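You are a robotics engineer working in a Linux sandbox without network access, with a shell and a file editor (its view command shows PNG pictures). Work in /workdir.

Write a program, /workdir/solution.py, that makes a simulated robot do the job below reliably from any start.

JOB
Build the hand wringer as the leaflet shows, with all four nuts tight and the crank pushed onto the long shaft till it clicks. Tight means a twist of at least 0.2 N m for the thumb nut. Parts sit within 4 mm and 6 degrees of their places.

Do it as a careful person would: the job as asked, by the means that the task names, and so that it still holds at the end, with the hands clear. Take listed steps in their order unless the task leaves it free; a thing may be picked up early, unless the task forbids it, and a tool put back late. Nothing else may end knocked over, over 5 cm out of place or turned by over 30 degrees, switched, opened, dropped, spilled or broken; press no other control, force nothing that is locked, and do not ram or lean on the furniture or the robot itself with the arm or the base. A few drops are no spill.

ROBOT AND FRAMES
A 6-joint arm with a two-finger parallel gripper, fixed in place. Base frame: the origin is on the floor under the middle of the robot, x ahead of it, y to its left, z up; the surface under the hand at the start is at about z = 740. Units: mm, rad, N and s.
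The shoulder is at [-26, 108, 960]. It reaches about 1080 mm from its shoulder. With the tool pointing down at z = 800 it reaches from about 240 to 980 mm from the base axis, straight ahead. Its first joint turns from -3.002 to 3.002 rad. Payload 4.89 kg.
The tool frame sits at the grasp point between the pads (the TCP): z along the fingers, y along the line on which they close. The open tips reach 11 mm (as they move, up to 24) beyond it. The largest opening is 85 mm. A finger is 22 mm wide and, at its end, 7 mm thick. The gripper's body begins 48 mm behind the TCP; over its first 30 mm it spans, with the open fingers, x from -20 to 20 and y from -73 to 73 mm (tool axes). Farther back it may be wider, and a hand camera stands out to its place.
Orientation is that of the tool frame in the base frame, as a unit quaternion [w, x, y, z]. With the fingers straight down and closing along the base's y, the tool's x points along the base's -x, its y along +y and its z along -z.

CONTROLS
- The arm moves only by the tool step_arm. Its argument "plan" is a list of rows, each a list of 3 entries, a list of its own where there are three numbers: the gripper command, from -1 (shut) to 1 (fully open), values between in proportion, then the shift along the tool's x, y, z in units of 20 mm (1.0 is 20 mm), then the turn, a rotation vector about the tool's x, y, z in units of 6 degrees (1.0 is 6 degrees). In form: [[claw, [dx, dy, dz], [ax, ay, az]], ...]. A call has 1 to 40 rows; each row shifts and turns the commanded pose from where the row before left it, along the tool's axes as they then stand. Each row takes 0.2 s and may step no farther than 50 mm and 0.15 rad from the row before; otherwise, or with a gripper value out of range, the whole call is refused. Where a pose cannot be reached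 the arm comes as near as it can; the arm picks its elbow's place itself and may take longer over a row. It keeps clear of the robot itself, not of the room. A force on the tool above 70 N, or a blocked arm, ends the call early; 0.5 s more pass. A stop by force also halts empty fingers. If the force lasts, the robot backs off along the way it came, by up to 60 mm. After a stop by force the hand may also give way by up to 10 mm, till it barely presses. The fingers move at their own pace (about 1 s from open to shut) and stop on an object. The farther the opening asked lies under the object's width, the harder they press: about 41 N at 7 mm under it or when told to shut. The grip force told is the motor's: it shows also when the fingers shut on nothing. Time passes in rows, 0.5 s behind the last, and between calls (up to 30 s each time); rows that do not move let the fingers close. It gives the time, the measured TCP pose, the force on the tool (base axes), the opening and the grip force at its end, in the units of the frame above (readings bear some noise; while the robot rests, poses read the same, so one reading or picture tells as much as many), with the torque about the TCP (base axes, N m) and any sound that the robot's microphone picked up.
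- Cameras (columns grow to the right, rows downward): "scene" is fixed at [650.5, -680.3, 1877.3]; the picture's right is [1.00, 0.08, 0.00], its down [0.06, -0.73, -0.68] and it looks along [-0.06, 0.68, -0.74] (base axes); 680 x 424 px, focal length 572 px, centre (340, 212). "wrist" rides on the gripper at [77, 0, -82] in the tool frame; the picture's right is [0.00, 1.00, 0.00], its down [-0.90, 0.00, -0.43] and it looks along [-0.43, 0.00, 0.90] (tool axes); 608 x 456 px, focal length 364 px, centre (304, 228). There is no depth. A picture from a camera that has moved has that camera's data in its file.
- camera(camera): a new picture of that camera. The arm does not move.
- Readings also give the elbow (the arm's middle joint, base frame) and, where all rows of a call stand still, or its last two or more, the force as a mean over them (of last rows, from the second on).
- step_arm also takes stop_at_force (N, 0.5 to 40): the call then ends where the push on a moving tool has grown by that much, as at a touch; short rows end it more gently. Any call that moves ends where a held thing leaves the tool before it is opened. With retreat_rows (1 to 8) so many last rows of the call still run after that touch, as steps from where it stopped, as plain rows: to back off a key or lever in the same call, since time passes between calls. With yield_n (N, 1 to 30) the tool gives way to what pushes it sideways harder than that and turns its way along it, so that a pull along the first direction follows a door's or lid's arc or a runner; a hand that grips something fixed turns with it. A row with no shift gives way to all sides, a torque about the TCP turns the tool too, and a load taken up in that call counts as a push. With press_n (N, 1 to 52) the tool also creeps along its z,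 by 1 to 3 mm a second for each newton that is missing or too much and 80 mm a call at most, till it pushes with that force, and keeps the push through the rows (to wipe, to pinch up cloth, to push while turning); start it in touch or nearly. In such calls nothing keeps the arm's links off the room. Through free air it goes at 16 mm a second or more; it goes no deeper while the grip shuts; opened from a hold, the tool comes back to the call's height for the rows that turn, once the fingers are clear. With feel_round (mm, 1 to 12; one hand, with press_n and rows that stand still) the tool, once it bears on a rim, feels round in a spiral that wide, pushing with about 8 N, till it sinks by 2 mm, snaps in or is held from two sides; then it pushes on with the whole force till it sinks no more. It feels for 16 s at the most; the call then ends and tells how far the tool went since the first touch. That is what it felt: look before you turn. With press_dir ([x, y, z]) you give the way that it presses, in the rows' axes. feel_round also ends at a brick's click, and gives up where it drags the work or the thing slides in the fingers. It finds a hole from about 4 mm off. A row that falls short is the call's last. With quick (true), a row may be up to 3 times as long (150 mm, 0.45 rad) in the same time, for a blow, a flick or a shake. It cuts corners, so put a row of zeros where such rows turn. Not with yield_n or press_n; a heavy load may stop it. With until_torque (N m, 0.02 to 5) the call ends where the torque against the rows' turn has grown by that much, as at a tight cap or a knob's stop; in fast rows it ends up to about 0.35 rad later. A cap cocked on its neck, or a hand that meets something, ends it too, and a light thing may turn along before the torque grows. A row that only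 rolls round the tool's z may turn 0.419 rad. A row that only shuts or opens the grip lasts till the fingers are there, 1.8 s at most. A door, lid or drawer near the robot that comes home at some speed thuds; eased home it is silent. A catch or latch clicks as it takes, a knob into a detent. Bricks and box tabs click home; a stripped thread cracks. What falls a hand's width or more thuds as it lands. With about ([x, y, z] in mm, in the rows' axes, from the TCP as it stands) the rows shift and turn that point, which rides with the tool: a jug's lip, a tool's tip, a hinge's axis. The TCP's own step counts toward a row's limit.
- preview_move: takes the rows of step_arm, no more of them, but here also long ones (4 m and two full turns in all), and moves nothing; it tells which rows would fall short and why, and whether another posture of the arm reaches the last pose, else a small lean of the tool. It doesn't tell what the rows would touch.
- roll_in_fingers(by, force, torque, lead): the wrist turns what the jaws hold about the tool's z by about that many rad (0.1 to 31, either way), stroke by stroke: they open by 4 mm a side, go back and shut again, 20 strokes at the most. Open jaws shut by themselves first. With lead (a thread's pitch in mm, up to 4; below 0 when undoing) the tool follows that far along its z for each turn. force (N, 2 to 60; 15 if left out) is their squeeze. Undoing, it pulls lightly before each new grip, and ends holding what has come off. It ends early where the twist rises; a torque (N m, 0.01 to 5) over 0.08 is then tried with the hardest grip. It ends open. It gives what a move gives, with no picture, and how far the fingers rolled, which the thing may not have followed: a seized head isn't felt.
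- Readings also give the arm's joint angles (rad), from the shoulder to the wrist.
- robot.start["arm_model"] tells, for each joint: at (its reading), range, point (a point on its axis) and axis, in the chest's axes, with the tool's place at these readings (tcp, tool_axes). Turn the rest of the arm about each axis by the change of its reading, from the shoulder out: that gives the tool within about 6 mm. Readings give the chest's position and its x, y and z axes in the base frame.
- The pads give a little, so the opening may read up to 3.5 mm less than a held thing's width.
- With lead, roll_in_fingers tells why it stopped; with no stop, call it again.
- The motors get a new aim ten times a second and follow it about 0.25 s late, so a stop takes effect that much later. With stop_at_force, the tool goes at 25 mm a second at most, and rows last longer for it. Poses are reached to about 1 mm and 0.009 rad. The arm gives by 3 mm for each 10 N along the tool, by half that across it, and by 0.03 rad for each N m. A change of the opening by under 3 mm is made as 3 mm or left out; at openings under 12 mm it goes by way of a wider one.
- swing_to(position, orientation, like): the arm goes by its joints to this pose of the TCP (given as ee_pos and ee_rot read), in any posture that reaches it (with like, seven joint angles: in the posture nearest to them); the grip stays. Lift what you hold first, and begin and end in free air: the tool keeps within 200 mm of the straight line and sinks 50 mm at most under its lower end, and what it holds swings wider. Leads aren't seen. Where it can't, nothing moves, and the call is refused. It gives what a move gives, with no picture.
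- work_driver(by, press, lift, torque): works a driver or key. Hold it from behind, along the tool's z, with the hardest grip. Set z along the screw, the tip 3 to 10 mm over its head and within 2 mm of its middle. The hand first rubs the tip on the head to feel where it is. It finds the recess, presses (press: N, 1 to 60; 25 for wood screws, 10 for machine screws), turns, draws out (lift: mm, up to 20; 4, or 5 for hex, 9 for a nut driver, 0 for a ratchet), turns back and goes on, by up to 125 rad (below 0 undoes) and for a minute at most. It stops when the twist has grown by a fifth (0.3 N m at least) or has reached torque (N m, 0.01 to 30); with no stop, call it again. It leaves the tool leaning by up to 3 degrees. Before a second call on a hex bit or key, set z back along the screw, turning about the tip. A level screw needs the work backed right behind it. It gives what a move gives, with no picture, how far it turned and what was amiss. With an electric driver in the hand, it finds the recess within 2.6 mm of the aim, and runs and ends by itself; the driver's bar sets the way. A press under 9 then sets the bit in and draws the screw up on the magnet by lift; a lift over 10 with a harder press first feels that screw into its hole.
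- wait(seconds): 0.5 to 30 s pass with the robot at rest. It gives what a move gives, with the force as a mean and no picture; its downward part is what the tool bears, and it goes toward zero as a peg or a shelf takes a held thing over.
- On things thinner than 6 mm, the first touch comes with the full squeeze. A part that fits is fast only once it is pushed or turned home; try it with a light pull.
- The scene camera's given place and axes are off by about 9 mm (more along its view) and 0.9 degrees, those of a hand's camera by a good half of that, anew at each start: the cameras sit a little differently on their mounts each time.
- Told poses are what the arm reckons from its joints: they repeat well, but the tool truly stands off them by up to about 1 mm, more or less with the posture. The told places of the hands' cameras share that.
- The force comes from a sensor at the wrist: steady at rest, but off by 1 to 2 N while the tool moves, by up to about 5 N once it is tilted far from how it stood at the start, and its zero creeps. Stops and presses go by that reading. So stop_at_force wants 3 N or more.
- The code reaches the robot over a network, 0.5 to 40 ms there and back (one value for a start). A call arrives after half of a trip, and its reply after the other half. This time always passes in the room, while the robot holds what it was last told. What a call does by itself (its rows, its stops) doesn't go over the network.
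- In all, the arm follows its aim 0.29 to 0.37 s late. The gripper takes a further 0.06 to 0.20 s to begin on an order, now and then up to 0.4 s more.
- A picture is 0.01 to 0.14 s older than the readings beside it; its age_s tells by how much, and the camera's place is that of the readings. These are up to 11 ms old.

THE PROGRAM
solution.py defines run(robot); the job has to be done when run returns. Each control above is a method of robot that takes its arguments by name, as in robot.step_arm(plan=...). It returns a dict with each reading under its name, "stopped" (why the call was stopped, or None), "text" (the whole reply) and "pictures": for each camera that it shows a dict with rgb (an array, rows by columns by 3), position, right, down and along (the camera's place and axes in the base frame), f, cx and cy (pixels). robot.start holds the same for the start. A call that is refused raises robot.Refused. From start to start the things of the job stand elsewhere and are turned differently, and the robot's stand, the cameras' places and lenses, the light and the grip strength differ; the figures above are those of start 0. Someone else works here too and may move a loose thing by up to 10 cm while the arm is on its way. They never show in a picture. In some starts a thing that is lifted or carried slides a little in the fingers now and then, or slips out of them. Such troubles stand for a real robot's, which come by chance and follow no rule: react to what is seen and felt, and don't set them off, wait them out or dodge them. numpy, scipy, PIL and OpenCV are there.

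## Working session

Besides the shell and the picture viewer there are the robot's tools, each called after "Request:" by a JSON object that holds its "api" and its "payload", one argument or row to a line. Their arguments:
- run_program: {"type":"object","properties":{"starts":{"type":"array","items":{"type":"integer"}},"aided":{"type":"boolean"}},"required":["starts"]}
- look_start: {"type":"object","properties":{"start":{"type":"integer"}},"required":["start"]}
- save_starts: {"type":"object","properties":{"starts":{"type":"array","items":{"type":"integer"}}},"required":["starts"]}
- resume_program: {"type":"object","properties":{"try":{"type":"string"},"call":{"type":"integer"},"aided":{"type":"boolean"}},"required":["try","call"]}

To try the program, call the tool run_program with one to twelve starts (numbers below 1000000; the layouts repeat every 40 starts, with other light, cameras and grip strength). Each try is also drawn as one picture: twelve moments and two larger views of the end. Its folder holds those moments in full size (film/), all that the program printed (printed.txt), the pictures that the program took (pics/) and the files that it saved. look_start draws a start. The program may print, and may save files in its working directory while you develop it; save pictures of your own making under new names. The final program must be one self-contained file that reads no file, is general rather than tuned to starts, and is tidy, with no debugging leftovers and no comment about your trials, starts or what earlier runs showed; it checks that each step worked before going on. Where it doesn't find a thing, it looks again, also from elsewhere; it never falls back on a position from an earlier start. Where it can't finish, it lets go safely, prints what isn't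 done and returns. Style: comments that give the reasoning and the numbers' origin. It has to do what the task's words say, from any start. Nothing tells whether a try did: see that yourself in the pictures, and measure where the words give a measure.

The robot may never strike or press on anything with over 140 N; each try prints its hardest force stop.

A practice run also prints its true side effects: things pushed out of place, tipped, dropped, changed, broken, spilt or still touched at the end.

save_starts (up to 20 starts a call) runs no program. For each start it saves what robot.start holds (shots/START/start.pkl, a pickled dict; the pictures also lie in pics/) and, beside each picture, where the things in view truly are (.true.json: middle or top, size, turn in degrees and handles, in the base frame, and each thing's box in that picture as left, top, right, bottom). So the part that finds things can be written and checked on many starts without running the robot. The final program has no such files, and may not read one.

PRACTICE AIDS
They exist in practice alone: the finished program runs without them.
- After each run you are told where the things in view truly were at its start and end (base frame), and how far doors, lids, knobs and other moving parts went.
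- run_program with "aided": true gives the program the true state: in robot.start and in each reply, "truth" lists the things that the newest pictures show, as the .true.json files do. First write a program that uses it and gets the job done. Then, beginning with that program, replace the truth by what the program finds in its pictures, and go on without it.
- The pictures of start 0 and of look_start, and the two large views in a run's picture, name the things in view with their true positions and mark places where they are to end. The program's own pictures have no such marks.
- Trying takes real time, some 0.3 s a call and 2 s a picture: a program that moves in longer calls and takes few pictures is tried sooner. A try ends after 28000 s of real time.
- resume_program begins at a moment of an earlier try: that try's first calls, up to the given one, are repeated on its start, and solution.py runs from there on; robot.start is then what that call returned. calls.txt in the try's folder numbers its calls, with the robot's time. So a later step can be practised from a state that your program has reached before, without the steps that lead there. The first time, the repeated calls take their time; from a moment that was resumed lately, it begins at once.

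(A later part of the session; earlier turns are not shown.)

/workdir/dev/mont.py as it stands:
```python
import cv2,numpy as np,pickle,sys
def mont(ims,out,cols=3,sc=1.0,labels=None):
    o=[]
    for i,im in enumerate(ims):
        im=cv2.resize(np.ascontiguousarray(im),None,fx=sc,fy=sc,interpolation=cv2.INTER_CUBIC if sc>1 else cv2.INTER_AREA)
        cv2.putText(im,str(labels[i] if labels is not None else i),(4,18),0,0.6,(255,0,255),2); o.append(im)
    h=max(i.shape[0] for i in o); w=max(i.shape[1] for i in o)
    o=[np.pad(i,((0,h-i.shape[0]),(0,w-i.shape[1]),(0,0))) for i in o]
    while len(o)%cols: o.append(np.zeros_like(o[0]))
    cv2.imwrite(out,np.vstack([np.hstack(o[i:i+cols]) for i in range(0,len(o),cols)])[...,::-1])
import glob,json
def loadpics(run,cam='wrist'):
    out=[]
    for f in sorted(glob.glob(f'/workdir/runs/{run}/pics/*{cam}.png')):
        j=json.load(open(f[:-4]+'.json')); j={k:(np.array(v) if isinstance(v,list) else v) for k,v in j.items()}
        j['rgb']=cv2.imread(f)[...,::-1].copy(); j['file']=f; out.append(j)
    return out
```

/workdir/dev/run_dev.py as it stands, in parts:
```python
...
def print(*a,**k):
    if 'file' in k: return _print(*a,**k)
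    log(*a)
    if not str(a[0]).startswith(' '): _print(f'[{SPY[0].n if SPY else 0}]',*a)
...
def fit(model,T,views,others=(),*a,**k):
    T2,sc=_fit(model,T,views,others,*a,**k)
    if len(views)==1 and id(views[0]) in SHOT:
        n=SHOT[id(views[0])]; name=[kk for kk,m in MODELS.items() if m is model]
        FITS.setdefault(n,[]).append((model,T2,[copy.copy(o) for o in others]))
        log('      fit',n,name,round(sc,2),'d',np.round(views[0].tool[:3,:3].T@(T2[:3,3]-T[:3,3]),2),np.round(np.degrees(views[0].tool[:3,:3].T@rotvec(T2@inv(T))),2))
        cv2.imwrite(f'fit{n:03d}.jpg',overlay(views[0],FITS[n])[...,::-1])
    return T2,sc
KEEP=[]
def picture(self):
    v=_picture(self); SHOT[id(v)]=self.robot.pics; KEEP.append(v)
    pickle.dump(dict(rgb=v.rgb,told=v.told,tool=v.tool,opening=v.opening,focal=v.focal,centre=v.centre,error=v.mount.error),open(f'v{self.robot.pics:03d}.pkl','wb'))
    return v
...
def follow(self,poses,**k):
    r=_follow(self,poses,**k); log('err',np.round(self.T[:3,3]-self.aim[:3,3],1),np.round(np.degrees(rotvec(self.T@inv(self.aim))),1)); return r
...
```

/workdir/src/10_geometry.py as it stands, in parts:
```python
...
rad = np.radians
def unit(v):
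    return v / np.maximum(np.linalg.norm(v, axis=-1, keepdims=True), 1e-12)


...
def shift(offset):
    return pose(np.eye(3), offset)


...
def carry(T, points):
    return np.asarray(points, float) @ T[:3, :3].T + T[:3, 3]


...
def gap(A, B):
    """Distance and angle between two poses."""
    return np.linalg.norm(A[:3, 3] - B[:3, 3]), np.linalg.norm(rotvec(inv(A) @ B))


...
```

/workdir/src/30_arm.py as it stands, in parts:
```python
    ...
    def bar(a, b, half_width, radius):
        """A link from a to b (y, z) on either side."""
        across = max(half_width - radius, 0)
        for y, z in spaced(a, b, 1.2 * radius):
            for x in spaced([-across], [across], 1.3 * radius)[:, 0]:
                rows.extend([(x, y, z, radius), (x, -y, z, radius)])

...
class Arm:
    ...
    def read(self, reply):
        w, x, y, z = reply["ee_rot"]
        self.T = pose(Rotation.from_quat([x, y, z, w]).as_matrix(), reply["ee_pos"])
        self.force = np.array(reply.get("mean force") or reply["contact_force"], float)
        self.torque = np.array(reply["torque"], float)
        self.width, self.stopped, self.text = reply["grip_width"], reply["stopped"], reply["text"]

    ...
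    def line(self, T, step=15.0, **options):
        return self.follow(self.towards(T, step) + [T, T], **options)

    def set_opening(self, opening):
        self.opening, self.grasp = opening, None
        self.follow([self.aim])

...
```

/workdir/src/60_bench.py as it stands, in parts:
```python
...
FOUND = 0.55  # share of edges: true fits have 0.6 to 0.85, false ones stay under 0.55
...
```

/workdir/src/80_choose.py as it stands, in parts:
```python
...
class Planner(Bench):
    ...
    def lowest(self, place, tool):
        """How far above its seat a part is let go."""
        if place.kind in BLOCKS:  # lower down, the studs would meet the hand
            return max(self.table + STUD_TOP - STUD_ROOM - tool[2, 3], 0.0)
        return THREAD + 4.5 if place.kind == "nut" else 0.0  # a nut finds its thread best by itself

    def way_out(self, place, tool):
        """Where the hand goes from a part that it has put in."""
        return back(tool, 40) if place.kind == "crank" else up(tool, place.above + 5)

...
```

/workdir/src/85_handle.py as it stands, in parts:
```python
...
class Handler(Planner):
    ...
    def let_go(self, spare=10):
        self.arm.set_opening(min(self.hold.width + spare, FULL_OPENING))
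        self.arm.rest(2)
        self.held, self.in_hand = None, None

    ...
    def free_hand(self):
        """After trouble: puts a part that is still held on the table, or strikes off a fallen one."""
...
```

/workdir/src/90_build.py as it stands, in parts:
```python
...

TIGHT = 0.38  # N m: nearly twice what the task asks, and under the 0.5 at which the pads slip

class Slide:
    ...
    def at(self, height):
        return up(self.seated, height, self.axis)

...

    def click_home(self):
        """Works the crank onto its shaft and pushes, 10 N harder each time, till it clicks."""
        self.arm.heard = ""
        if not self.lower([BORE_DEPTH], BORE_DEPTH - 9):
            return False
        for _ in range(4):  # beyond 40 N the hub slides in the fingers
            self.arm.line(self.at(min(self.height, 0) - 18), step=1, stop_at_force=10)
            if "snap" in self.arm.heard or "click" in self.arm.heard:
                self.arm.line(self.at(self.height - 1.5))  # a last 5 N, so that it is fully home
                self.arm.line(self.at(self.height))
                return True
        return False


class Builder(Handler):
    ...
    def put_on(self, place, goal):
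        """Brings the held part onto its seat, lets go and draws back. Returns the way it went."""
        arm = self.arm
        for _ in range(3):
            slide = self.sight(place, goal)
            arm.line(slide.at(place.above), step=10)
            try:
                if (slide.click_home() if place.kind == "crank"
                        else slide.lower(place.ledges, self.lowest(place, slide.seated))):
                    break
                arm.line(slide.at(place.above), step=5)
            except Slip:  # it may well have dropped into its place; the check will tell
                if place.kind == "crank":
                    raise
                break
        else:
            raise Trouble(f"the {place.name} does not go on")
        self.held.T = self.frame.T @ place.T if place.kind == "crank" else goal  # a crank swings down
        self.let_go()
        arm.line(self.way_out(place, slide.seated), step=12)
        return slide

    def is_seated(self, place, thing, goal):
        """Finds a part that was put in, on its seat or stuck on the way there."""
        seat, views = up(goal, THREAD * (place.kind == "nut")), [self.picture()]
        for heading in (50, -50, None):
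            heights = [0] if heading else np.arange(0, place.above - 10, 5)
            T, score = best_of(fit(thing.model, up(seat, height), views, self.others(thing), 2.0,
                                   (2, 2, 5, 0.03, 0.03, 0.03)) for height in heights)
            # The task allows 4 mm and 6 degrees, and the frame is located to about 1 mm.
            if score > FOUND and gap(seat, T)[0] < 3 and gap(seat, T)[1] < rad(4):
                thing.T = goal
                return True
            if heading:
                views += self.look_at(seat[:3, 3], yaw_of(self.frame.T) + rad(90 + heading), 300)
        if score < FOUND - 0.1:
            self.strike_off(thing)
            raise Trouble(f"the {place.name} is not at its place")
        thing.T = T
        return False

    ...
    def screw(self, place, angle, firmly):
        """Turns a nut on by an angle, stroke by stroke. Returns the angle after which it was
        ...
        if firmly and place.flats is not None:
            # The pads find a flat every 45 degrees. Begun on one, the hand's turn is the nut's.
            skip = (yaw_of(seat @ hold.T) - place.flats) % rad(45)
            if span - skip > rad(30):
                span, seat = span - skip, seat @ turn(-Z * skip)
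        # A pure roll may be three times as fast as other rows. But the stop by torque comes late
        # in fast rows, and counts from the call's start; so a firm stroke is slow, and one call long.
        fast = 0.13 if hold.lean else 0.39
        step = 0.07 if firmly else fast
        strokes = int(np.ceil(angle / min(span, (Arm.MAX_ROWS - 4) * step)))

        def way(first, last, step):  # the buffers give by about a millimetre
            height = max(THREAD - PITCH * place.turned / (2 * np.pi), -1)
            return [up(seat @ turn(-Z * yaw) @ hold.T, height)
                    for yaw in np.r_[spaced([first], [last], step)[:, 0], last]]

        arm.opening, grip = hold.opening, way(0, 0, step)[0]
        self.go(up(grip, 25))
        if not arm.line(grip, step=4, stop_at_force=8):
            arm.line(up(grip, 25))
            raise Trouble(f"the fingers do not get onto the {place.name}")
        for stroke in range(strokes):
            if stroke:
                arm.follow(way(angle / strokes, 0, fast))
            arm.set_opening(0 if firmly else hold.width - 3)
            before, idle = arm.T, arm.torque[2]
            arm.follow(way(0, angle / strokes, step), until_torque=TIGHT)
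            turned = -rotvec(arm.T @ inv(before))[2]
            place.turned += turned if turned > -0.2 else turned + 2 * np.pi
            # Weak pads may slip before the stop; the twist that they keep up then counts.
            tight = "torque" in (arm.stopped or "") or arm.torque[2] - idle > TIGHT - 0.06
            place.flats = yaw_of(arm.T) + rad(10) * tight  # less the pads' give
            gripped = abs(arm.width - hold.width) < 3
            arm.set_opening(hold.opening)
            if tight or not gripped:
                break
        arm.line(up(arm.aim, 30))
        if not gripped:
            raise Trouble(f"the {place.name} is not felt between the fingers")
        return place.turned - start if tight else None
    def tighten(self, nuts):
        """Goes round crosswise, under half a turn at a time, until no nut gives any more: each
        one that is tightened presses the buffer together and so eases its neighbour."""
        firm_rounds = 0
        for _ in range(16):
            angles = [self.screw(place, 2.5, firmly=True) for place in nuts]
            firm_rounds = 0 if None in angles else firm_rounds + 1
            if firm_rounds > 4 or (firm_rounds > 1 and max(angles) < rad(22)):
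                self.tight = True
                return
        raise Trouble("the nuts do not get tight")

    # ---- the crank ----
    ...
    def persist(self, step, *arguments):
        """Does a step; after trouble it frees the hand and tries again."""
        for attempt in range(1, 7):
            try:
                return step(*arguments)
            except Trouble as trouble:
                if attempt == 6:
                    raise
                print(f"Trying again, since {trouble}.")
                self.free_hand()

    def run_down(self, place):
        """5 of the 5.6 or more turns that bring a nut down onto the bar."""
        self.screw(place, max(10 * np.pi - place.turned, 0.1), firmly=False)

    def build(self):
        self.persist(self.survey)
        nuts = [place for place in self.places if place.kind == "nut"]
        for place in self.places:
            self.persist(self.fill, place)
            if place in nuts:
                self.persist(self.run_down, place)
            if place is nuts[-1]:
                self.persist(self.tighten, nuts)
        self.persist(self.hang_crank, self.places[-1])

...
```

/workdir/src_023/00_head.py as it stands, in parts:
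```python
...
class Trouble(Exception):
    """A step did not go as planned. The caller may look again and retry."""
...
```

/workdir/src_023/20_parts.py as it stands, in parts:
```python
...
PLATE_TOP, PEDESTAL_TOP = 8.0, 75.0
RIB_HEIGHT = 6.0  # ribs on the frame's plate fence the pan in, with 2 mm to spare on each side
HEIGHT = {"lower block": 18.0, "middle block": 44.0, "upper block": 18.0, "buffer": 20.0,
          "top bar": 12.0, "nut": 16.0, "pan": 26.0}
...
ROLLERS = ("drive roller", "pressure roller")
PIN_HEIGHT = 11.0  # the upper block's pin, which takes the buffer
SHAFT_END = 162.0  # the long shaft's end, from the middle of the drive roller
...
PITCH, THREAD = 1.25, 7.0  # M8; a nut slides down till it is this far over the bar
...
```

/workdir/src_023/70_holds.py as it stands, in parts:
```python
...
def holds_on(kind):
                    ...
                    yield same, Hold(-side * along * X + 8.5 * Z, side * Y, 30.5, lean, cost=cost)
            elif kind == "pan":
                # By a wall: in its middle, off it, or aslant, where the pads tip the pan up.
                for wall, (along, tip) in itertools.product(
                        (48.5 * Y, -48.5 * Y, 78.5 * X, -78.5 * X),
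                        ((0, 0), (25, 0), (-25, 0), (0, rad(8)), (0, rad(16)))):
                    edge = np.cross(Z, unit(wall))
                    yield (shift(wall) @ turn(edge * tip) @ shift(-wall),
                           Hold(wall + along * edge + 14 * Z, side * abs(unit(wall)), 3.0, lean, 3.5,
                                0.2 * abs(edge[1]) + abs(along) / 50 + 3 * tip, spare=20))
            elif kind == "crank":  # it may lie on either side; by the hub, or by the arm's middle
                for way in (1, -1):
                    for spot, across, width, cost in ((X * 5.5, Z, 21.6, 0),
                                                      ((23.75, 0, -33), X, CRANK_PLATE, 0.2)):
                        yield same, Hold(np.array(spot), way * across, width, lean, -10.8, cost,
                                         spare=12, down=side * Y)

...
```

```bash
cd /workdir && cat src/40_vision* src/45_finding*
```

```text
# --------------------------------------------------------------------------------------------
# Pictures
# --------------------------------------------------------------------------------------------

def sample(image, pixels, outside=0.0):
    """Bilinear values of an image at pixels given as (..., column and row)."""
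    pixels = np.asarray(pixels, np.float32)
    count = pixels[..., 0].size
    width = 1024  # cv2.remap wants a map of moderate sides
    padded = np.zeros(((count // width + 1) * width, 2), np.float32)
    padded[:count] = pixels.reshape(-1, 2)
    values = cv2.remap(image, padded.reshape(-1, width, 2), None, cv2.INTER_LINEAR,
                       borderValue=(outside,) * 3)
    return values.reshape(-1, *image.shape[2:])[:count].reshape(pixels.shape[:-1] + image.shape[2:])


def blur(image, sigma):
    return cv2.GaussianBlur(np.asarray(image, np.float32), (0, 0), sigma)


# Each paint's range of redness, yellowness and lightness (see View.colours). The limits lie midway
# between the clusters that the parts form in pictures, in light and in shade.
PAINTS = {
    "green": lambda red, yellow, light: (red < -0.15) & (yellow > -0.08),
    "red": lambda red, yellow, light: red > 0.68,
    "brass": lambda red, yellow, light: (red < 0.68) & (yellow > 0.45 + 0.6 * red),
    "tan": lambda red, yellow, light: ((red > -0.06) & (yellow > 0.13) & (yellow < 0.45 + 0.6 * red)
                                       & (red < 0.5 * yellow + 0.03) & (light > -0.7)),
    "brown": lambda red, yellow, light: ((red > 0.13) & (red < 0.68) & (red > 0.5 * yellow + 0.03)
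                                         & (light < 0)),
    "white": lambda red, yellow, light: (abs(red) < 0.15) & (yellow < 0.13) & (light > 0.1),
    "cream": lambda red, yellow, light: ((abs(red - 0.03) < 0.08) & (abs(yellow - 0.19) < 0.16)
                                         & (light > 0.17 - 1.5 * yellow)),
    "grey": lambda red, yellow, light: (red > -0.15) & (yellow < -0.045 - 0.15 * light) & (light < -0.2),
    "table": lambda red, yellow, light: (abs(red) < 0.07) & (abs(yellow) < 0.1) & (light > -0.4),
}
HOLED = {"tan": "lower block", "white": "middle block", "brown": "upper block", "red": "buffer",
         "green": "top bar", "brass": "nut"}


class Mount:
    """How the hand camera truly sits, relative to its told pose."""

    def __init__(self):
        self.error = np.eye(4)


class View:
    """A picture with its camera; for the hand camera also the tool's pose and opening."""

    def __init__(self, picture, mount=None, tool=None, opening=None):
        self.rgb = np.asarray(picture["rgb"], np.uint8)
        self.size = self.rgb.shape[1::-1]
        self.focal = picture["f"]
        self.centre = np.array([picture["cx"], picture["cy"]]) - 0.5  # counted in pixel centres
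        u, _, vt = np.linalg.svd(np.c_[picture["right"], picture["down"], picture["along"]])
        self.told = pose(u @ vt, picture["position"])
        self.mount, self.tool, self.opening = mount or Mount(), tool, opening
        self.masks = {}

    @property
    def camera(self):
        return self.told @ self.mount.error

    @property
    def eye(self):
        return self.camera[:3, 3]

    def project(self, points):
        """Pixels and depths of points."""
        local = carry(inv(self.camera), points)
        depth = np.maximum(local[..., 2], 1.0)
        return local[..., :2] / depth[..., None] * self.focal + self.centre, depth

    def on_level(self, pixels, z):
        """Where the rays through these pixels meet the height z."""
        offsets = (np.asarray(pixels, float) - self.centre) / self.focal
        rays = np.concatenate([offsets, np.ones_like(offsets[..., :1])], -1) @ self.camera[:3, :3].T
        return self.eye + rays * ((z - self.eye[2]) / np.minimum(rays[..., 2], -1e-3))[..., None]

    def outline(self, model, T):
        """The pixels that a model at T covers."""
        covered = np.zeros(self.size[::-1], np.uint8)
        for solid in model.solids:
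            pixels, depth = self.project(carry(T, solid.points))
            if np.sum(depth > 8) >= 3:
                corners = np.clip(pixels[depth > 8], -2e4, 2e4) * 16
                cv2.fillConvexPoly(covered, cv2.convexHull(corners.astype(np.int32)), 1, shift=4)
        return covered > 0

    @cached_property
    def free(self):
        """1 where the picture shows something other than the fingers."""
        free = np.ones(self.size[::-1], np.float32)
        if self.tool is not None:
            free[self.outline(finger_model(self.opening), self.tool)] = 0
        free[:2], free[-2:], free[:, :2], free[:, -2:] = 0, 0, 0, 0
        return free

    def sees(self, points, others=()):
        """Which points are in the picture and not behind the fingers or one of the other things."""
        pixels, depth = self.project(points)
        seen = (sample(self.free, pixels) > 0.99) & (depth > 20)
        for thing in others:
            back = inv(thing.T)
            seen[seen] = ~thing.model.hides(carry(back, points[seen]), carry(back, self.eye))
        return seen

    @cached_property
    def tones(self):
        """The picture on a scale where edges in dark and in bright parts count about alike."""
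        return np.log(blur(self.rgb, 0.7) + 40)

    @cached_property
    def colours(self):
        """Redness, yellowness and lightness as log ratios, each counted from the grey table's."""
        r, g, b = np.moveaxis(np.log(blur(self.rgb, 0.8) + 8), -1, 0)
        colours = np.dstack([r - g, g - b, np.maximum(r, g)])
        some = colours[::4, ::4].reshape(-1, 3)
        pale = some[(abs(some[:, 0] - 0.04) < 0.13) & (abs(some[:, 1] - 0.07) < 0.2)]
        if len(pale) < 200:
            pale = some
        table = np.median(pale[pale[:, 2] >= np.percentile(pale[:, 2], 50)], axis=0)
        table[2] = min(table[2], np.log(263) - 0.14)  # in glaring light, white is clipped at 255
        return colours - table

    def mask(self, paint):
        """1 where the picture has this paint's colour. "line" stands for any fine, sharp detail."""
        if paint not in self.masks:
            if paint == "line":
                shade = self.tones.mean(2)
                detail = blur(abs(shade - blur(shade, 1.5)), 1.2)
                self.masks[paint] = np.clip((detail - 1.5 * np.median(detail)) / 0.015, 0, 1)
            else:
                # Where red and green are both clipped, any pale paint may be meant.
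                glare = (self.rgb[..., :2].min(2) > 250) & (paint in ("white", "cream"))
                self.masks[paint] = np.float32(PAINTS[paint](*np.moveaxis(self.colours, -1, 0)) | glare)
        return self.masks[paint]

    @cached_property
    def holes(self):
        """Dark ellipses: rows of column, row, long radius and short radius."""
        value = blur(self.rgb.max(2), 0.7)
        found = []
        for level in (16, 22, 30, 40, 55, 75, 100, 130):
            count, labels, stats, centres = cv2.connectedComponentsWithStats(np.uint8(value < level))
            for i in range(1, count):
                x, y, w, h, area = stats[i]
                if not 10 <= area <= 2000 or min(x, y, self.size[0] - x - w, self.size[1] - y - h) < 3:
                    continue
                if any(np.hypot(*(centres[i] - hole[:2])) < hole[2] for hole in found):
                    continue
                spread = np.cov(np.nonzero(labels[y:y + h, x:x + w] == i)[::-1]) + np.eye(2) / 12
                squares, axes = np.linalg.eigh(spread)
                filled = area / (4 * np.pi * np.sqrt(squares.prod()))
                if squares[0] > 0.2 * squares[1] and filled > 0.93:
                    hole = trace_ellipse(value, centres[i], 2 * axes * np.sqrt(squares))
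                    found += [] if hole is None else [hole]
        return np.array(found).reshape(-1, 4)

    @cached_property
    def marks(self):
        """(kind, pixel) of each hole, named after the paint around it."""
        found = []
        for column, row, long, short in self.holes:
            around = ring((column, row, 0), Z, 0.8 * (long + short), 16)[:, :2]
            shares = {kind: sample(self.mask(paint) * self.free, around).mean()
                      for paint, kind in HOLED.items()}
            kind = max(shares, key=shares.get)
            if shares[kind] > 0.45:
                found.append((kind, np.array([column, row])))
        return found


def trace_ellipse(value, centre, axes):
    """Follows the rim of a dark spot to a fraction of a pixel; None if it is no clean ellipse."""
    spokes = ring((0, 0, 0), Z, 1, 32)[:, :2] @ axes.T
    radii = np.linalg.norm(spokes, axis=1)[:, None]
    steps = np.arange(-2, 0.8 * radii.max() + 3, 0.25)
    profiles = sample(value, centre + unit(spokes)[:, None] * (radii + steps)[..., None])
    steps = steps[2:-2]
    rise = (profiles[:, 4:] - profiles[:, :-4]) * (steps < 0.6 * radii + 2)
    if np.percentile(rise.max(1), 15) < 4:
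        return None
    near_peak = abs(steps - steps[rise.argmax(1)][:, None]) <= 1.5
    weights = np.clip(rise - 0.6 * rise.max(1, keepdims=True), 0, None) * near_peak + 1e-9
    rim = centre + unit(spokes) * (radii + (weights @ steps / weights.sum(1))[:, None])
    middle, sides, angle = cv2.fitEllipse(rim.astype(np.float32))
    radii = np.maximum(np.array(sides) / 2, 0.1)
    local = (rim - middle) @ turn(Z * rad(angle))[:2, :2]
    misfit = (np.linalg.norm(local / radii, axis=1) - 1) * np.sqrt(radii.prod())
    if not np.sqrt(np.mean(misfit ** 2)) < 0.25 + 0.02 * radii.max():
        return None
    return np.r_[middle, radii.max(), radii.min()]
# --------------------------------------------------------------------------------------------
# Finding things
# --------------------------------------------------------------------------------------------

def calibrate(views, mount):
    """Sets the camera's mount so that all views see each hole in one place.

    Returns the table's height and the misfit that is left, which is infinite if too few holes
    were seen twice. The priors are the task's figures: some 6 mm and 0.6 degrees.
    """
    marks = [(n, kind, pixel) for n, view in enumerate(views) for kind, pixel in view.marks]
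    if len(marks) < 20:
        return TABLE_Z, np.inf
    number, kinds = np.array([m[0] for m in marks]), np.array([m[1] for m in marks])
    rays = np.array([np.r_[(pixel - views[n].centre) / views[n].focal, 1] for n, _, pixel in marks])
    told = np.array([view.told for view in views])[number]
    heights = np.array([HEIGHT[kind] for kind in kinds])
    spread = np.array([6, 6, 6, 0.012, 0.012, 0.012, 1.0])

    def places(p):
        cameras = told @ shift(p[:3]) @ turn(p[3:6])
        sights = np.einsum("nij,nj->ni", cameras[:, :3, :3], rays)
        ranges = (TABLE_Z + p[6] + heights - cameras[:, 2, 3]) / np.minimum(sights[:, 2], -0.1)
        return cameras[:, :2, 3] + sights[:, :2] * ranges[:, None], ranges

    p = np.zeros(7)
    for gate in (35.0, 15.0, 6.0, 3.0):
        points, ranges = places(p)
        apart = np.linalg.norm(points[:, None] - points, axis=2)
        apart[(kinds[:, None] != kinds) | (number[:, None] == number)] = np.inf
        pairs = np.array([(i, j) for i, j in zip(*np.nonzero(np.triu(apart < gate)))
                          if apart[i, j] == apart[i, number == number[j]].min()
                          == apart[j, number == number[i]].min()])
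        if len(pairs) < 25:
            return TABLE_Z, np.inf
        # Half a pixel in each view, and the arm's own error, which differs with the posture.
        noise = np.hypot(np.hypot(*ranges[pairs].T) / 700, 0.4)[:, None]

        def misfit(scaled):
            points = places(scaled * spread)[0]
            return np.r_[((points[pairs[:, 0]] - points[pairs[:, 1]]) / noise).ravel(), scaled]

        result = least_squares(misfit, p / spread, loss="soft_l1", f_scale=1.0)
        p = result.x * spread
    mount.error = shift(p[:3]) @ turn(p[3:6])
    return TABLE_Z + p[6], np.sqrt(np.mean(result.fun ** 2))


class Contour:
    """The edges of a model that one view should show, and the edges that it does show near them."""

    def __init__(self, model, T, view, others, reach):
        place, direction, first, second, weight, paint = model.edges
        eye = carry(inv(T), view.eye)
        sight = unit(eye - place)
        a, b = (first * sight).sum(1), (second * sight).sum(1)
        crease = (a > 0.1) & (b > 0.1) & ((first * second).sum(1) < 0.85)
        keep = np.where(paint == "hole", a > 0.25, (a * b < 0) | crease)
        keep &= abs((direction * sight).sum(1)) < 0.95
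        keep[keep] = view.sees(carry(T, place[keep]), others)
        keep[keep] = ~model.hides(place[keep], eye)
        self.view, self.place = view, place[keep]
        self.weight = (weight * np.where(crease & (paint != "hole"), 0.5, 1.0))[keep]
        if not keep.any():
            return
        self.pixels, depth = view.project(carry(T, self.place))
        along = unit(view.project(carry(T, self.place + 0.1 * direction[keep]))[0] - self.pixels)
        self.normal = along[:, ::-1] * (1, -1)
        self.scale = view.focal / depth  # pixels for a millimetre
        span = min(2.2 * reach * self.scale.max() + 4, 70)
        steps = np.arange(-span, span, 0.5)
        across = self.pixels[:, None] + self.normal[:, None] * steps[:, None]
        profile = sum(sample(view.tones, across + side * along[:, None]) for side in (-1, 0, 1)) / 3
        rise = np.linalg.norm(profile[:, 2:] - profile[:, :-2], axis=2)
        free = sample(view.free, across) > 0.99
        before, at, after = rise[:, :-2], rise[:, 1:-1], rise[:, 2:]
        peak = (at >= before) & (at > after) & free[:, 4:] & free[:, :-4]
        # Grain gives steps of up to 0.02; from 0.15 on, an edge is beyond doubt.
        self.strength = np.clip((at - 0.02) / 0.13, 0, 1) * peak
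        self.offset = steps[2:-2] + 0.25 * (before - after) / np.minimum(before - 2 * at + after, -1e-6)
        best = np.argsort(-self.strength / (1 + abs(steps[2:-2]) / span), axis=1)[:, :6]
        self.strength, self.offset = (np.take_along_axis(values, best, 1)
                                      for values in (self.strength, self.offset))

    def moved(self, T):
        """How far each sample has gone along its normal, in pixels, with the model at T."""
        return ((self.view.project(carry(T, self.place))[0] - self.pixels) * self.normal).sum(1)

    def pull(self, T, reach):
        """Each sample's way to the edges within about reach (mm), and how sure that is."""
        way = self.offset - self.moved(T)[:, None]
        width = np.hypot(reach * self.scale, 0.8)[:, None]
        weights = self.strength * np.exp(-0.5 * (way / width) ** 2)
        total = weights.sum(1) + 1e-9
        return (weights * way).sum(1) / total, total / (total + 0.15)

    def slopes(self, T):
        """Pixels along the normals for a small shift and turn of the model in its own axes."""
        back = inv(self.view.camera) @ T
        local = carry(back, self.place)
        gradient = np.c_[self.normal, -(self.normal * local[:, :2]).sum(1) / local[:, 2]]
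        gradient = (gradient * self.view.focal / local[:, 2:]) @ back[:3, :3]
        return np.c_[gradient, np.cross(self.place, gradient)]


# How freely a fit may shift and turn a thing (mm and rad).
ON_TABLE, ANYHOW = (10, 10, 0, 0, 0, 0.2), (10, 10, 10, 0.2, 0.2, 0.2)


def fit(model, T, views, others=(), reach=3.0, freedom=ON_TABLE, axes=np.eye(4)):
    """Pulls a model onto the edges in the views. Returns its pose and the share of edges found.

    freedom holds the spread to expect along and about the axes (a pose in the model's frame).
    """
    R, origin = axes[:3, :3], axes[:3, 3]
    basis = np.block([[R, np.cross(origin, R.T).T], [np.zeros((3, 3)), R]]) * np.array(freedom)
    state = np.zeros(6)
    for stage in (reach, reach / 3, 0.25):
        contours = [Contour(model, T, view, others, stage) for view in views]
        contours = [contour for contour in contours if len(contour.place)]
        if not contours:
            return T, 0.0
        for width in stage * np.array([1, 1, 0.8, 0.6, 0.45, 0.35]):
            matrix, vector = np.eye(6), -state
            for contour in contours:
                way, sure = contour.pull(T, width)
                slopes = contour.slopes(T) @ basis
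                # Neighbouring samples err alike, so each counts as if it were 2 pixels off.
                weighted = slopes.T * sure * contour.weight / 4
                matrix, vector = matrix + weighted @ slopes, vector + weighted @ way
            step = np.linalg.solve(matrix, vector)
            state, move = state + step, basis @ step
            T = T @ shift(move[:3]) @ turn(move[3:])
    found = sum(contour.pull(T, 0.25)[1] @ contour.weight for contour in contours)
    return T, found / (sum(contour.weight.sum() for contour in contours) + 3)


def best_of(fits):
    return max(fits, key=lambda found: found[1])


def painted(model, T, views, others=()):
    """The share of a model's visible skin that has its paint; None if hardly any of it is seen."""
    points, normals, paints = (values[::1 + len(model.skin[0]) // 1200] for values in model.skin)
    right = seen = 0
    for view in views:
        eye = carry(inv(T), view.eye)
        # The white sides turn as grey as the table, so only faces that look up count.
        keep = ((normals * unit(eye - points)).sum(1) > 0.25) & (normals @ T[2, :3] > 0.3)
        keep &= np.isin(paints, list(PAINTS))
        keep[keep] = view.sees(carry(T, points[keep]), others)
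        keep[keep] = ~model.hides(points[keep], eye)
        for paint in set(paints[keep]):
            pixels = view.project(carry(T, points[keep & (paints == paint)]))[0]
            right, seen = right + sample(view.mask(paint), pixels).sum(), seen + len(pixels)
    return right / seen if seen >= 8 else None


def probes_of(model, rest):
    """Spots (point, paint, weight) where a model in this resting pose has its paints, and spots
    9 mm around it where it has not."""
    points, normals, paints = model.skin
    points = carry(rest, points)
    up = (normals @ rest[2, :3] > 0.5) & np.isin(paints, list(PAINTS) + ["line"])
    lo, hi = points.min(0) - 12, points.max(0) + 12
    around = grid(np.arange(lo[0], hi[0], 3), np.arange(lo[1], hi[1], 3))
    around = around[abs(cKDTree(points[:, :2]).query(around)[0] - 9) < 1.5]
    distance, nearest = cKDTree(points[up, :2]).query(around)
    around, nearest = around[distance < 16], nearest[distance < 16]
    generator, probes = np.random.default_rng(0), []
    for spots, names, sign in ((points[up], paints[up], 1),
                               (np.c_[around, points[up][nearest, 2]], paints[up][nearest], -0.7)):
        chosen = generator.permutation(len(spots))[:90]
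        probes += [(spots[i], names[i], sign / len(chosen)) for i in chosen]
    return probes


def leaflet_probes():
    """The frames of the leaflet's panels, and the calm just outside the card."""
    along, up = np.arange(-195, 196, 15), np.arange(19, 272, 22)
    lines = np.vstack([grid(along, PANEL_ROWS), grid(PANEL_COLUMNS, up)])
    calm = np.vstack([grid(along, [-16]), grid((-230, 230), up)])
    return [(X * x + LEAFLET_UP * slant, "line", weight / len(spots))
            for spots, weight in ((lines, 1), (calm, -0.5)) for x, slant in spots]


def sweep(probes, views, known, area, yaws, count, cell=5.0):
    """Tries the probes at each place and yaw in an area; returns the best poses with their scores.

    The area is a pose on the table with half the length and half the width of a rectangle.
    """
    origin, spans = area[0], (np.array(area[1:]) / cell).astype(int)
    margin = int(max(np.hypot(*point[:2]) for point, _, _ in probes) / cell) + 2
    xs, ys = (np.arange(-span - margin, span + margin + 1) * cell for span in spans)
    floor = carry(origin, grid(xs, ys, [0]))
    layers, frees = {}, [view.free.copy() for view in views]
    for view, free in zip(views, frees):  # what is already explained does not count
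        for thing in known:
            free[cv2.dilate(np.uint8(view.outline(thing.model, thing.T)), np.ones((5, 5))) > 0] = 0

    def layer(paint, height):
        """How much of the paint the views show at this height, as a map."""
        key = paint, round(height / 6) * 6
        if key not in layers:
            total, seen = 0, 0.3
            for view, free in zip(views, frees):
                pixels = view.project(floor + Z * key[1])[0]
                counts = sample(free, pixels)
                total, seen = total + counts * sample(view.mask(paint), pixels), seen + counts
            layers[key] = (total / seen).reshape(len(xs), len(ys))
        return layers[key]

    length, width = 2 * spans + 1
    scores = np.zeros((len(yaws), length, width), np.float32)
    for score, yaw in zip(scores, yaws):
        rotation = turn(Z * yaw)[:2, :2]
        for point, paint, weight in probes:
            i, j = np.round(rotation @ point[:2] / cell).astype(int) + margin
            score += np.float32(weight) * layer(paint, point[2])[i:i + length, j:j + width]
    best = []
    for _ in range(count):
        k, i, j = np.unravel_index(scores.argmax(), scores.shape)
        best.append((origin @ flat(xs[i + margin], ys[j + margin], 0, yaws[k]), scores[k, i, j]))
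        near, alike = int(30 / cell), np.cos(yaws - yaws[k]) > np.cos(rad(25))
        scores[alike, max(i - near, 0):i + near + 1, max(j - near, 0):j + near + 1] = -1
    return best


def from_holes(kind, views, table):
    """Poses that would explain the holes that the views show in parts of this kind."""
    spots = []
    for view in views:
        for pixel in [pixel for name, pixel in view.marks if name == kind]:
            spot = view.on_level(pixel, table + HEIGHT[kind])
            if all(np.linalg.norm(spot - other) > 3 for other in spots):
                spots.append(spot)
    if kind in ("nut", "buffer"):
        return [flat(x, y, table, 0) for x, y, _ in spots]
    poses = []
    for a, b in itertools.combinations(spots, 2):
        if abs(np.linalg.norm(b - a) - 2 * STUD_Y) < 3:
            pair = flat(*(a + b)[:2] / 2, table, np.arctan2(*(b - a)[1::-1]))
            poses += [pair] if kind in BLOCKS else [pair @ flat(0, s * STUD_X, 0, np.pi / 2)
                                                    for s in (-1, 1)]
    return poses
```

```bash
cd /workdir && cat dev/dry.py dev/lib.py dev/jit.py dev/t38.py; free -m; ls runs | tail -30
```

```text
"""Planner dry run: ideal robot, no pictures.  usage: dry.py state0.pkl ..."""
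from lib import *
import os,traceback
class Fake:
    class Refused(Exception): pass
def blank(d):
    b=Builder.__new__(Builder); a=Arm.__new__(Arm); a.robot=b.robot=Fake(); a.kinematics=Kinematics.__new__(Kinematics); a.kinematics.__dict__.update(d['K'])
    a.T=a.aim=d['aim']; a.opening=a.width=85; a.grasp=None; a.heard='snap'; a.stopped=None; a.torque=np.zeros(3); b.arm=a; a.rows=0; a.bad=[]
    b.table=d['table']; b.lens=d['lens']; b.floor=None; b.held=b.in_hand=b.lost_at=None; b.failed=[]; b.things=[]
    for k,T,l in d['things']:
        t=Thing(k,T); t.loose=l; b.things.append(t)
    b.frame=[t for t in b.things if t.kind=='frame'][0]; b.off_table=cKDTree(d['off'] if 'off' in d else carry(b.frame.T,grid(np.arange(-700,700,15),[-285,-300,-330],[0]))); b.places=leaflet_order(); b.notes=[]; return b
def follow(self,poses,**k):
    for A,B in zip([self.aim]+poses,poses):
        d,ang=gap(A,B); st=inv(A)@B; roll=d<1e-6 and np.linalg.norm(rotvec(st)[:2])<1e-8
        if d>50 or ang>(0.419 if roll else 0.15): self.bad.append(f'row {d:.0f} {ang:.2f}')
        if self.kinematics.joints(B,0.09) is None: self.bad.append('reach')
    self.rows+=len(poses)+3; self.T=self.aim=poses[-1]; self.heard='snap'; self.width=self.opening if self.opening>self.hw else self.hw
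    self.stopped='torque' if k.get('until_torque') and self.opening==0 else None
    return True
Arm.follow=follow; Arm.hw=0
def picture(self):
    if self.held: self.held.T=self.arm.T@self.in_hand
Bench.picture=picture; Bench.review=lambda s,v:None; Handler.measure=lambda s,v:None
import lib; lib.fit=lambda m,T,*a,**k:(T,0.9)
_take=Handler.take
def take(self,thing,T,hold):
    self.arm.hw=hold.width
    if hold.cost>0.45: self.notes.append(f'{thing.kind}:{np.degrees(hold.lean):.0f}°')
    return _take(self,thing,T,hold)
Handler.take=take
_sd=Handler.set_down
def set_down(self,spot):
    self.notes.append(f'MOVE {self.held.kind}'); _sd(self,spot)
Handler.set_down=set_down
_sf=Builder.stroke_for
def stroke_for(self,place):
    r=_sf(self,place); self.arm.hw=24; n=f'span{np.degrees(r[0]):.0f}/{np.degrees(r[2].lean):.0f}'
    if r[2].lean or r[0]<rad(200): self.notes+=[n]*(n not in self.notes)
    return r
Builder.stroke_for=stroke_for
_low=Route.low; STAT=[]
def low(self,inland):
    t=time.process_time(); r=_low(self,inland); A,B=self.A,self.B; room=self.room
    if A[2,3]<=room.lowered(A,A[:3,3],70)[2,3]:
        if r is None: STAT.append(f'NOLOW({time.process_time()-t:.0f}s)')
        else:
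            h=np.array([T[2,3]-room.lowered(T,T[:3,3],0)[2,3] for T in r+[B]]); lowr=int((h<80).sum()); foot=(r+[B])[max(lowr-1,0)]
            STAT.append(f'{lowr}/{len(h)-lowr}:{np.linalg.norm((foot-B)[:2,3]):.0f}e{inland(foot[:3,3]):.0f}'+(f'({time.process_time()-t:.0f}s)' if time.process_time()-t>1 else ''))
    return r
Route.low=low
Builder.survey=lambda s:None
def tighten(self,nuts):
    for _ in range(2): [self.screw(p,2.5,True) for p in nuts]
    self.tight=True
Builder.tighten=tighten
def dry(d,name,prepare=None):
    b=blank(d); t=time.process_time()
    if prepare: prepare(b)
    Builder.persist=lambda s,f,*a:f(*a)
    try: b.build(); b.withdraw(); r='ok'
    except Trouble as e: r='FAIL '+str(e)
    print(name,r,b.notes,set(b.arm.bad) or '','rows',b.arm.rows,'cpu',round(time.process_time()-t),*(STAT if os.environ.get('V') else [x for x in STAT if '(' in x]),flush=True); STAT.clear(); return b
if __name__=='__main__':
    for f in sys.argv[1:]: dry(pickle.load(open(f,'rb')),f.split('/')[-2] if 'state' in f else f)
import glob,pickle,sys,time,json
sys.path.insert(0,'/workdir/dev')
for f in sorted(glob.glob('/workdir/src/*.py')):
    exec(compile(open(f).read(),f,'exec'))
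from mont import mont
np.set_printoptions(precision=2,suppress=True,linewidth=170)
SURVEYS=[0,3,4,6,12,13,16,26,29,30,34,37]
def load_survey(s):
    d=pickle.load(open(f'/workdir/runs/010_start{s}/survey.pkl','rb'))
    mount=Mount(); vs=[]
    for v in d['views']:
        T=v['told']
        pic=dict(rgb=v['rgb'],right=T[:3,0],down=T[:3,1],along=T[:3,2],position=T[:3,3],f=None,cx=304,cy=228)
        st=pickle.load(open(f'/workdir/shots/{s}/start.pkl','rb')) if not vs else st
        w=st['pictures']['wrist']; pic.update(f=w['f'],cx=w['cx'],cy=w['cy'])
        vs.append(View(pic,mount,v['tool'],v['opening']))
    return d['F'],vs,mount,st
def truth(s):
    out={}
    for c in ('scene','wrist'):
        j=json.load(open(f'/workdir/shots/{s}/pics/000_{c}.true.json'))
        yield j
NAMES={'lower bearing block':'lower block','middle bearing block':'middle block','upper bearing block':'upper block','rubber buffer':'buffer','thumb nut':'nut','drip pan':'pan','wringer crank':'crank'}
def true_things(s):
    out=[]
    for j in truth(s):
        for t in j['things']:
            k=NAMES.get(t['name'],t['name'])
            if any(o[0]==k and np.linalg.norm(o[1]-t['centre'])<5 for o in out): continue
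            out.append((k,np.array(t['centre']),t['yaw']))
    return out
def true_pose(k,c,yaw):
    if k in BLOCKS: return flat(c[0],c[1],740,rad(yaw+90))
    if k in ROLLERS: return flat(c[0],c[1],768,rad(yaw+90))
    return flat(c[0],c[1],740,rad(yaw))
def scatter(groups,pairs,out,lim):
    cols=[(255,0,0),(0,160,0),(0,0,255),(200,140,0),(200,0,200),(0,170,170),(0,0,0),(130,130,130),(120,60,0),(255,120,120)]
    ims=[]
    for a,b in pairs:
        im=np.full((600,600,3),255,np.uint8)
        f=lambda x,y:(int((x-lim[a][0])/(lim[a][1]-lim[a][0])*600),int(600-(y-lim[b][0])/(lim[b][1]-lim[b][0])*600))
        for g in np.arange(-3,3.1,0.5):
            cv2.line(im,f(g,-9),f(g,9),(225,225,225) if g else (150,150,150)); cv2.line(im,f(-9,g),f(9,g),(225,225,225) if g else (150,150,150))
            cv2.putText(im,str(g),(f(g,0)[0],595),0,0.4,(0,0,0)); cv2.putText(im,str(g),(2,f(0,g)[1]),0,0.4,(0,0,0))
        for i,(k,r) in enumerate(groups.items()):
            cv2.putText(im,k,(470,15+14*i),0,0.45,cols[i%10])
            for p in r: cv2.circle(im,f(p[a],p[b]),2,cols[i%10],-1)
        ims.append(im)
    mont(ims,out,len(ims))
def overlay(view,things,sc=2,others=()):
    im=cv2.resize(view.rgb,None,fx=sc,fy=sc,interpolation=cv2.INTER_CUBIC)
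    for th in things:
        c=Contour(th.model,th.T,view,[o for o in others if o is not th],0.3)
        if len(c.place):
            sure=c.pull(th.T,0.25)[1]
            for p,q in zip(c.pixels,sure):
                cv2.circle(im,tuple(np.round(((p+0.5)*sc-0.5)*16).astype(int)),12,(0,255,255) if q>0.4 else (255,0,255),-1,cv2.LINE_AA,4)
    return im
def closeups():
    x,S=pickle.load(open('/workdir/dev/ba0.pkl','rb')); m=Mount(); m.error=shift(x[:3])@turn(x[3:6])
    nominal=None; vs=[]
    for p in S:
        v=View(p,m); v.tool=v.told@inv(NOMINAL); v.opening=85; vs.append(v)
    return vs,m
_st=pickle.load(open('/workdir/shots/5/start.pkl','rb')); _w,_x,_y,_z=_st['ee_rot']
NOMINAL=inv(pose(Rotation.from_quat([_x,_y,_z,_w]).as_matrix(),_st['ee_pos']))@View(_st['pictures']['wrist']).told
def load_view(run,n):
    d=pickle.load(open(f'/workdir/runs/{run}/v{n:03d}.pkl','rb')); T=d['told']; m=Mount(); m.error=d['error']
    pic=dict(rgb=d['rgb'],right=T[:3,0],down=T[:3,1],along=T[:3,2],position=T[:3,3],f=d['focal'],cx=d['centre'][0]+.5,cy=d['centre'][1]+.5)
    return View(pic,m,d['tool'],d['opening'])
def load_things(run,n):
    d=pickle.load(open(f'/workdir/runs/{run}/state{n}.pkl','rb')); return [Thing(k,T) for k,T,l in d['things']]
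"""dry runs with parts shoved about at random, and tumbled"""
from dry import *
def prep(seed):
    def f(b):
        g=np.random.default_rng(seed); loose=[t for t in b.things if t.loose and t.kind not in ROLLERS]; b.log=[]
        for t in g.choice(loose,4,replace=False):
            for _ in range(100):
                a=g.uniform(0,6.28); r=g.uniform(30,100); rest=np.eye(4)
                T=shift(t.T[:3,3]+r*np.array([np.cos(a),np.sin(a),0]))@turn(Z*g.uniform(-.5,.5))@pose(t.T[:3,:3],(0,0,0))
                if t.kind in TUMBLES and g.random()<0.4: tilt=g.choice(TUMBLES[t.kind]); T=T@lying(t.kind,tilt)
                P=carry(T,t.model.skin[0]); room=b.room(t)
                if room.tree.query(P)[0].min()>5 and carry(inv(b.frame.T),P)[:,1].min()>-260 and np.linalg.norm((T[:3,3]-b.arm.kinematics.base)[:2])<1000 and not any(Thing(t.kind,T).overlaps(o) for o in b.others(t)):
                    t.T=T; 
                    if t.tumbled: b.notes.append(f'<{t.kind} {np.degrees(tilt):.0f} at {np.round((inv(b.frame.T)@T)[:2,3])}>')
                    break
    return f
if __name__=='__main__':
  for s in map(int,sys.argv[1:]):
    dry(pickle.load(open(f'/workdir/layouts/t{s%40}.pkl','rb')),s,prep(s))
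import re,sys,numpy as np
for run in sys.argv[1:]:
    L=open(f'/workdir/runs/{run}/log.txt').read(); L=L[L.index('STATE state_tighten'):].split('\n'); rows=[]
    P=lambda l:(float(re.search(r'M \[([^]]*)\]',l)[1].split()[2]),*map(float,re.search(r' w ([\d.]+) ([\d.]+)',l).groups()))
    for i,l in enumerate(L):
        if 'until_torque' in l and L[i-1].startswith('#') and 'step 1 ' in L[i-1] and 'until' not in L[i-1] and P(L[i-1])[2]>5:
            m=re.search(r'stopped in row (\d+)',l); n=int(re.search(r'step (\d+)',l)[1])
            rows.append((P(L[i-2])[0],*P(L[i-1]),int(m[1]) if m else -n,P(l)[0]))
    a=np.array(rows); print(run,len(a),'grip',np.median(a[:,3]))
    b=a[14:] if len(a)>60 else a
    if len(a)>60:
        for lo,hi in ((-1,-0.15),(-0.15,-0.05),(-0.05,0.05),(0.05,0.1),(0.1,0.15),(0.15,1)):
            k=(b[:,1]>=lo)&(b[:,1]<hi); print('  base',lo,hi,'n',k.sum(),'stopped',(b[k,4]>0).sum(),'rows',np.bincount(b[k&(b[:,4]>0),4].astype(int)),'w',b[k,2].mean().round(1) if k.any() else '', 'max end',b[k,5].max() if k.any() else '')
    else: print(' '.join(f'({r[1]:.2f} w{r[2]} r{r[4]})' for r in rows))
               total        used        free      shared  buff/cache   available
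Mem:            3984         321        3716          13         140        3663
Swap:              0           0           0
010_start37
010_start4
010_start6
011_start4
012_start4
013_start4
014_start4
015_start4
016_start4
017_start4
018_start4
019_start4
020_start4
021_start4
022_start1
022_start2
022_start3
022_start7
023_start45
023_start53
023_start56
023_start57
023_start58
023_start61
023_start62
023_start66
023_start69
023_start70
023_start76
023_start77
```

```bash
cd /workdir && python - <<'PY'
import re
def sub(path, old, new, count=1):
    s=open(path).read(); assert s.count(old)>=1, (path, old); open(path,'w').write(s.replace(old,new,count))

# --- pan
sub('src/20_parts.py','''RIB_HEIGHT = 6.0  # ribs on the frame's plate fence the pan in, with 2 mm to spare on each side
''','''RIB_HEIGHT, PAN_PLAY = 6.0, 2.0  # ribs on the frame's plate fence the pan in, this closely
''')
sub('src/80_choose.py','''        return THREAD + 4.5 if place.kind == "nut" else 0.0  # a nut finds its thread best by itself
''','''        # A nut finds its thread best by itself, and so does the pan its place between the ribs.
        return {"nut": THREAD + 4.5, "pan": RIB_HEIGHT - 1}.get(place.kind, 0.0)
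''')
sub('src/90_build.py','''    def click_home(self):''','''    def settle(self):
        """The pan may have come down on a rib. So it is moved to and fro till it meets the ribs,
        which it does once it has dropped in: pushed by the loose fingers across the wall that
        they straddle, then drawn along that wall."""
        arm, loose = self.arm, self.arm.opening
        arm.line(self.at(RIB_HEIGHT - 1))
        across = arm.aim[:3, 1]
        for direction, opening in ((across, loose), (np.cross(Z, across), 0)):
            start, slack = arm.aim, max(opening - PAN_WALL, 0) / 2
            for way in (direction, -direction):
                arm.set_opening(opening)
                arm.line(shift(way * (slack + 7)) @ start, step=1.5, stop_at_force=5)
                reached = way @ (arm.T - start)[:3, 3]
                arm.line(shift(way * (reached - slack - PAN_PLAY)) @ start)
                arm.set_opening(loose)

    def click_home(self):''')
sub('src/90_build.py','''        self.let_go()
        arm.line(self.way_out(place, slide.seated), step=12)
''','''        self.let_go()
        if place.kind == "pan":
            slide.settle()
        arm.line(self.way_out(place, slide.seated), step=12)
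''')
sub('src/20_parts.py','''PIN_HEIGHT = 11.0''','''PAN_WALL = 3.0  # with the bead on its rim
PIN_HEIGHT = 11.0''')
sub('src/70_holds.py','side * abs(unit(wall)), 3.0, lean, 3.5,','side * abs(unit(wall)), PAN_WALL, lean, 3.5,')
sub('src/90_build.py','''            # The task allows 4 mm and 6 degrees, and the frame is located to about 1 mm.
            if score > FOUND and gap(seat, T)[0] < 3 and gap(seat, T)[1] < rad(4):
''','''            raised = (carry(T, thing.model.corners) - carry(seat, thing.model.corners))[:, 2].max()
            on_rib = place.kind == "pan" and raised > RIB_HEIGHT / 2
            # The task allows 4 mm and 6 degrees, and the frame is located to about 1 mm.
            if score > FOUND and np.all(np.less(gap(seat, T), (3, rad(4)))) and not on_rib:
''')

# --- tighten
sub('src/90_build.py','TIGHT = 0.38  # N m: nearly twice what the task asks, and under the 0.5 at which the pads slip','TIGHT = 0.35  # N m: well over the task\'s 0.2, and under the 0.5 at which the pads slip')
sub('src/90_build.py','step = 0.07 if firmly else fast','step = 0.05 if firmly else fast')
sub('src/90_build.py','''            arm.set_opening(0 if firmly else hold.width - 3)
            before, idle = arm.T, arm.torque[2]
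            arm.follow(way(0, angle / strokes, step), until_torque=TIGHT)
''','''            idle = arm.torque[2]
            arm.set_opening(0 if firmly else hold.width - 3)
            # Pads that shut beside a flat already twist the nut, one way or the other.
            before, twisted = arm.T, arm.torque[2] - idle
            arm.follow(way(0, angle / strokes, step), until_torque=max(TIGHT - twisted, 0.15))
''')
sub('src/90_build.py','arm.torque[2] - idle > TIGHT - 0.06','arm.torque[2] - idle > TIGHT - 0.05')
sub('src/90_build.py','rad(10) * tight','rad(7) * tight')
sub('src/90_build.py','''        for _ in range(16):
            angles = [self.screw(place, 2.5, firmly=True) for place in nuts]
            firm_rounds = 0 if None in angles else firm_rounds + 1
            if firm_rounds > 4 or (firm_rounds > 1 and max(angles) < rad(22)):
                self.tight = True
                return
        raise Trouble("the nuts do not get tight")
''','''        for _ in range(16):
            angles = [self.persist(self.screw, place, 1.75, True) for place in nuts]
            firm_rounds = 0 if None in angles else firm_rounds + 1
            self.tight = firm_rounds > 0
            if firm_rounds > 4 or (firm_rounds > 1 and max(angles) < rad(22)):
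                return
''')
sub('src/90_build.py','"""Goes round crosswise, under half a turn at a time,','"""Goes round crosswise, a good quarter turn at a time,')
sub('src/90_build.py','self.persist(self.tighten, nuts)','self.tighten(nuts)')
sub('src/90_build.py','''        """5 of the 5.6 or more turns that bring a nut down onto the bar."""
        self.screw(place, max(10 * np.pi - place.turned, 0.1), firmly=False)
''','''        """Spins a nut down till it is a quarter turn short of the bar."""
        angle = 2 * np.pi * (THREAD / PITCH - 0.25)
        self.screw(place, max(angle - place.turned, 0.1), firmly=False)
''')
sub('src/90_build.py','''        """Does a step; after trouble it frees the hand and tries again."""
        for attempt in range(1, 7):
            try:
                return step(*arguments)
            except Trouble as trouble:
                if attempt == 6:
                    raise
                print(f"Trying again, since {trouble}.")
                self.free_hand()
''','''        """Does a step; after trouble it frees the hand and tries again. A slip comes by chance
        and says little about the next attempt, so it counts half."""
        patience = 10
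        while True:
            try:
                self.free_hand()
                return step(*arguments)
            except Trouble as trouble:
                patience -= 1 if isinstance(trouble, Slip) else 2
                if patience <= 0:
                    raise
                print(f"Trying again, since {trouble}.")
''')
# dev: no KEEP
sub('dev/run_dev.py','''    if len(views)==1 and id(views[0]) in SHOT:
        n=SHOT[id(views[0])];''','''    if len(views)==1 and hasattr(views[0],'no'):
        n=views[0].no; [FITS.pop(k) for k in list(FITS) if k!=n];''')
sub('dev/run_dev.py','KEEP=[]\n','')
sub('dev/run_dev.py','SHOT[id(v)]=self.robot.pics; KEEP.append(v)','v.no=self.robot.pics')
PY
grep -n "pan\b" runs/023_start*/log.txt | grep -i "check\|WIGGLE" | head -40; ls runs/023_start77 | head -30
```

```text
runs/023_start45/log.txt:36:   WIGGLE pan 1.8 3.7
runs/023_start45/log.txt:39:   WIGGLE pan 2.4 3.4
runs/023_start45/log.txt:42:   WIGGLE pan 3.5 3.2
runs/023_start45/log.txt:54:   WIGGLE pan 1.8 2.7
runs/023_start45/log.txt:57:   WIGGLE pan 2.4 2.3
runs/023_start45/log.txt:65:   check drip pan [1.  1.1 0.8] [-0.2 -0.1  0.3] 0.82 views 1
runs/023_start56/log.txt:56:   WIGGLE pan 1.8 4.1
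runs/023_start56/log.txt:66:   check drip pan [1.7 0.5 0.3] [ 2.4 -2.2 -0.5] 0.66 views 2
runs/023_start57/log.txt:42:   check drip pan [-0.7 -0.8  2.4] [-1.5  1.4 -0.8] 0.8 views 1
runs/023_start58/log.txt:37:   WIGGLE pan 1.8 2.3
runs/023_start58/log.txt:49:   check drip pan [ 1.1 -2.1  5.9] [-2.2  2.8  0.1] 0.8 views 3
runs/023_start58/log.txt:64:   WIGGLE pan 1.8 5.5
runs/023_start58/log.txt:67:   WIGGLE pan 2.4 5.3
runs/023_start58/log.txt:75:   check drip pan [-0.2  0.3  0.4] [-0.3 -0.3 -0.4] 0.82 views 1
runs/023_start61/log.txt:54:   WIGGLE pan 1.8 5.3
runs/023_start61/log.txt:62:   check drip pan [-0.7  0.3  0.3] [0.1 0.1 0. ] 0.83 views 1
runs/023_start62/log.txt:66:   check drip pan [ 0.  -0.6  0.9] [-0.1  0.2 -0.1] 0.81 views 1
runs/023_start69/log.txt:93:   check drip pan [-0.8  0.1  0.7] [-0.3 -0.   0.2] 0.8 views 1
runs/023_start70/log.txt:68:   check drip pan [ 1.1  1.5 -0.9] [ 1.8 -0.9  0.1] 0.77 views 1
runs/023_start76/log.txt:64:   WIGGLE pan 1.8 7.0
runs/023_start76/log.txt:67:   WIGGLE pan 2.4 6.8
runs/023_start76/log.txt:70:   WIGGLE pan 3.5 6.6
runs/023_start76/log.txt:90:   WIGGLE pan 1.8 5.5
runs/023_start76/log.txt:93:   WIGGLE pan 2.4 5.1
runs/023_start76/log.txt:96:   WIGGLE pan 3.5 4.9
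runs/023_start76/log.txt:108:   WIGGLE pan 1.8 4.6
runs/023_start76/log.txt:111:   WIGGLE pan 2.4 4.5
runs/023_start76/log.txt:114:   WIGGLE pan 3.5 4.3
runs/023_start76/log.txt:182:   check drip pan [0.6 0.3 1.1] [ 0.1 -0.2  0.3] 0.78 views 1
runs/023_start77/log.txt:61:   check drip pan [ 0.5 -1.2  0.4] [ 0.2 -0.3  0.4] 0.8 views 1
calls.txt
film
film.png
fit009.jpg
fit010.jpg
fit011.jpg
fit012.jpg
fit013.jpg
fit014.jpg
fit018.jpg
fit019.jpg
fit020.jpg
fit021.jpg
fit022.jpg
fit023.jpg
fit024.jpg
fit025.jpg
fit026.jpg
fit027.jpg
fit028.jpg
fit029.jpg
fit030.jpg
fit031.jpg
fit032.jpg
fit033.jpg
fit034.jpg
fit035.jpg
fit036.jpg
fit037.jpg
fit038.jpg
```

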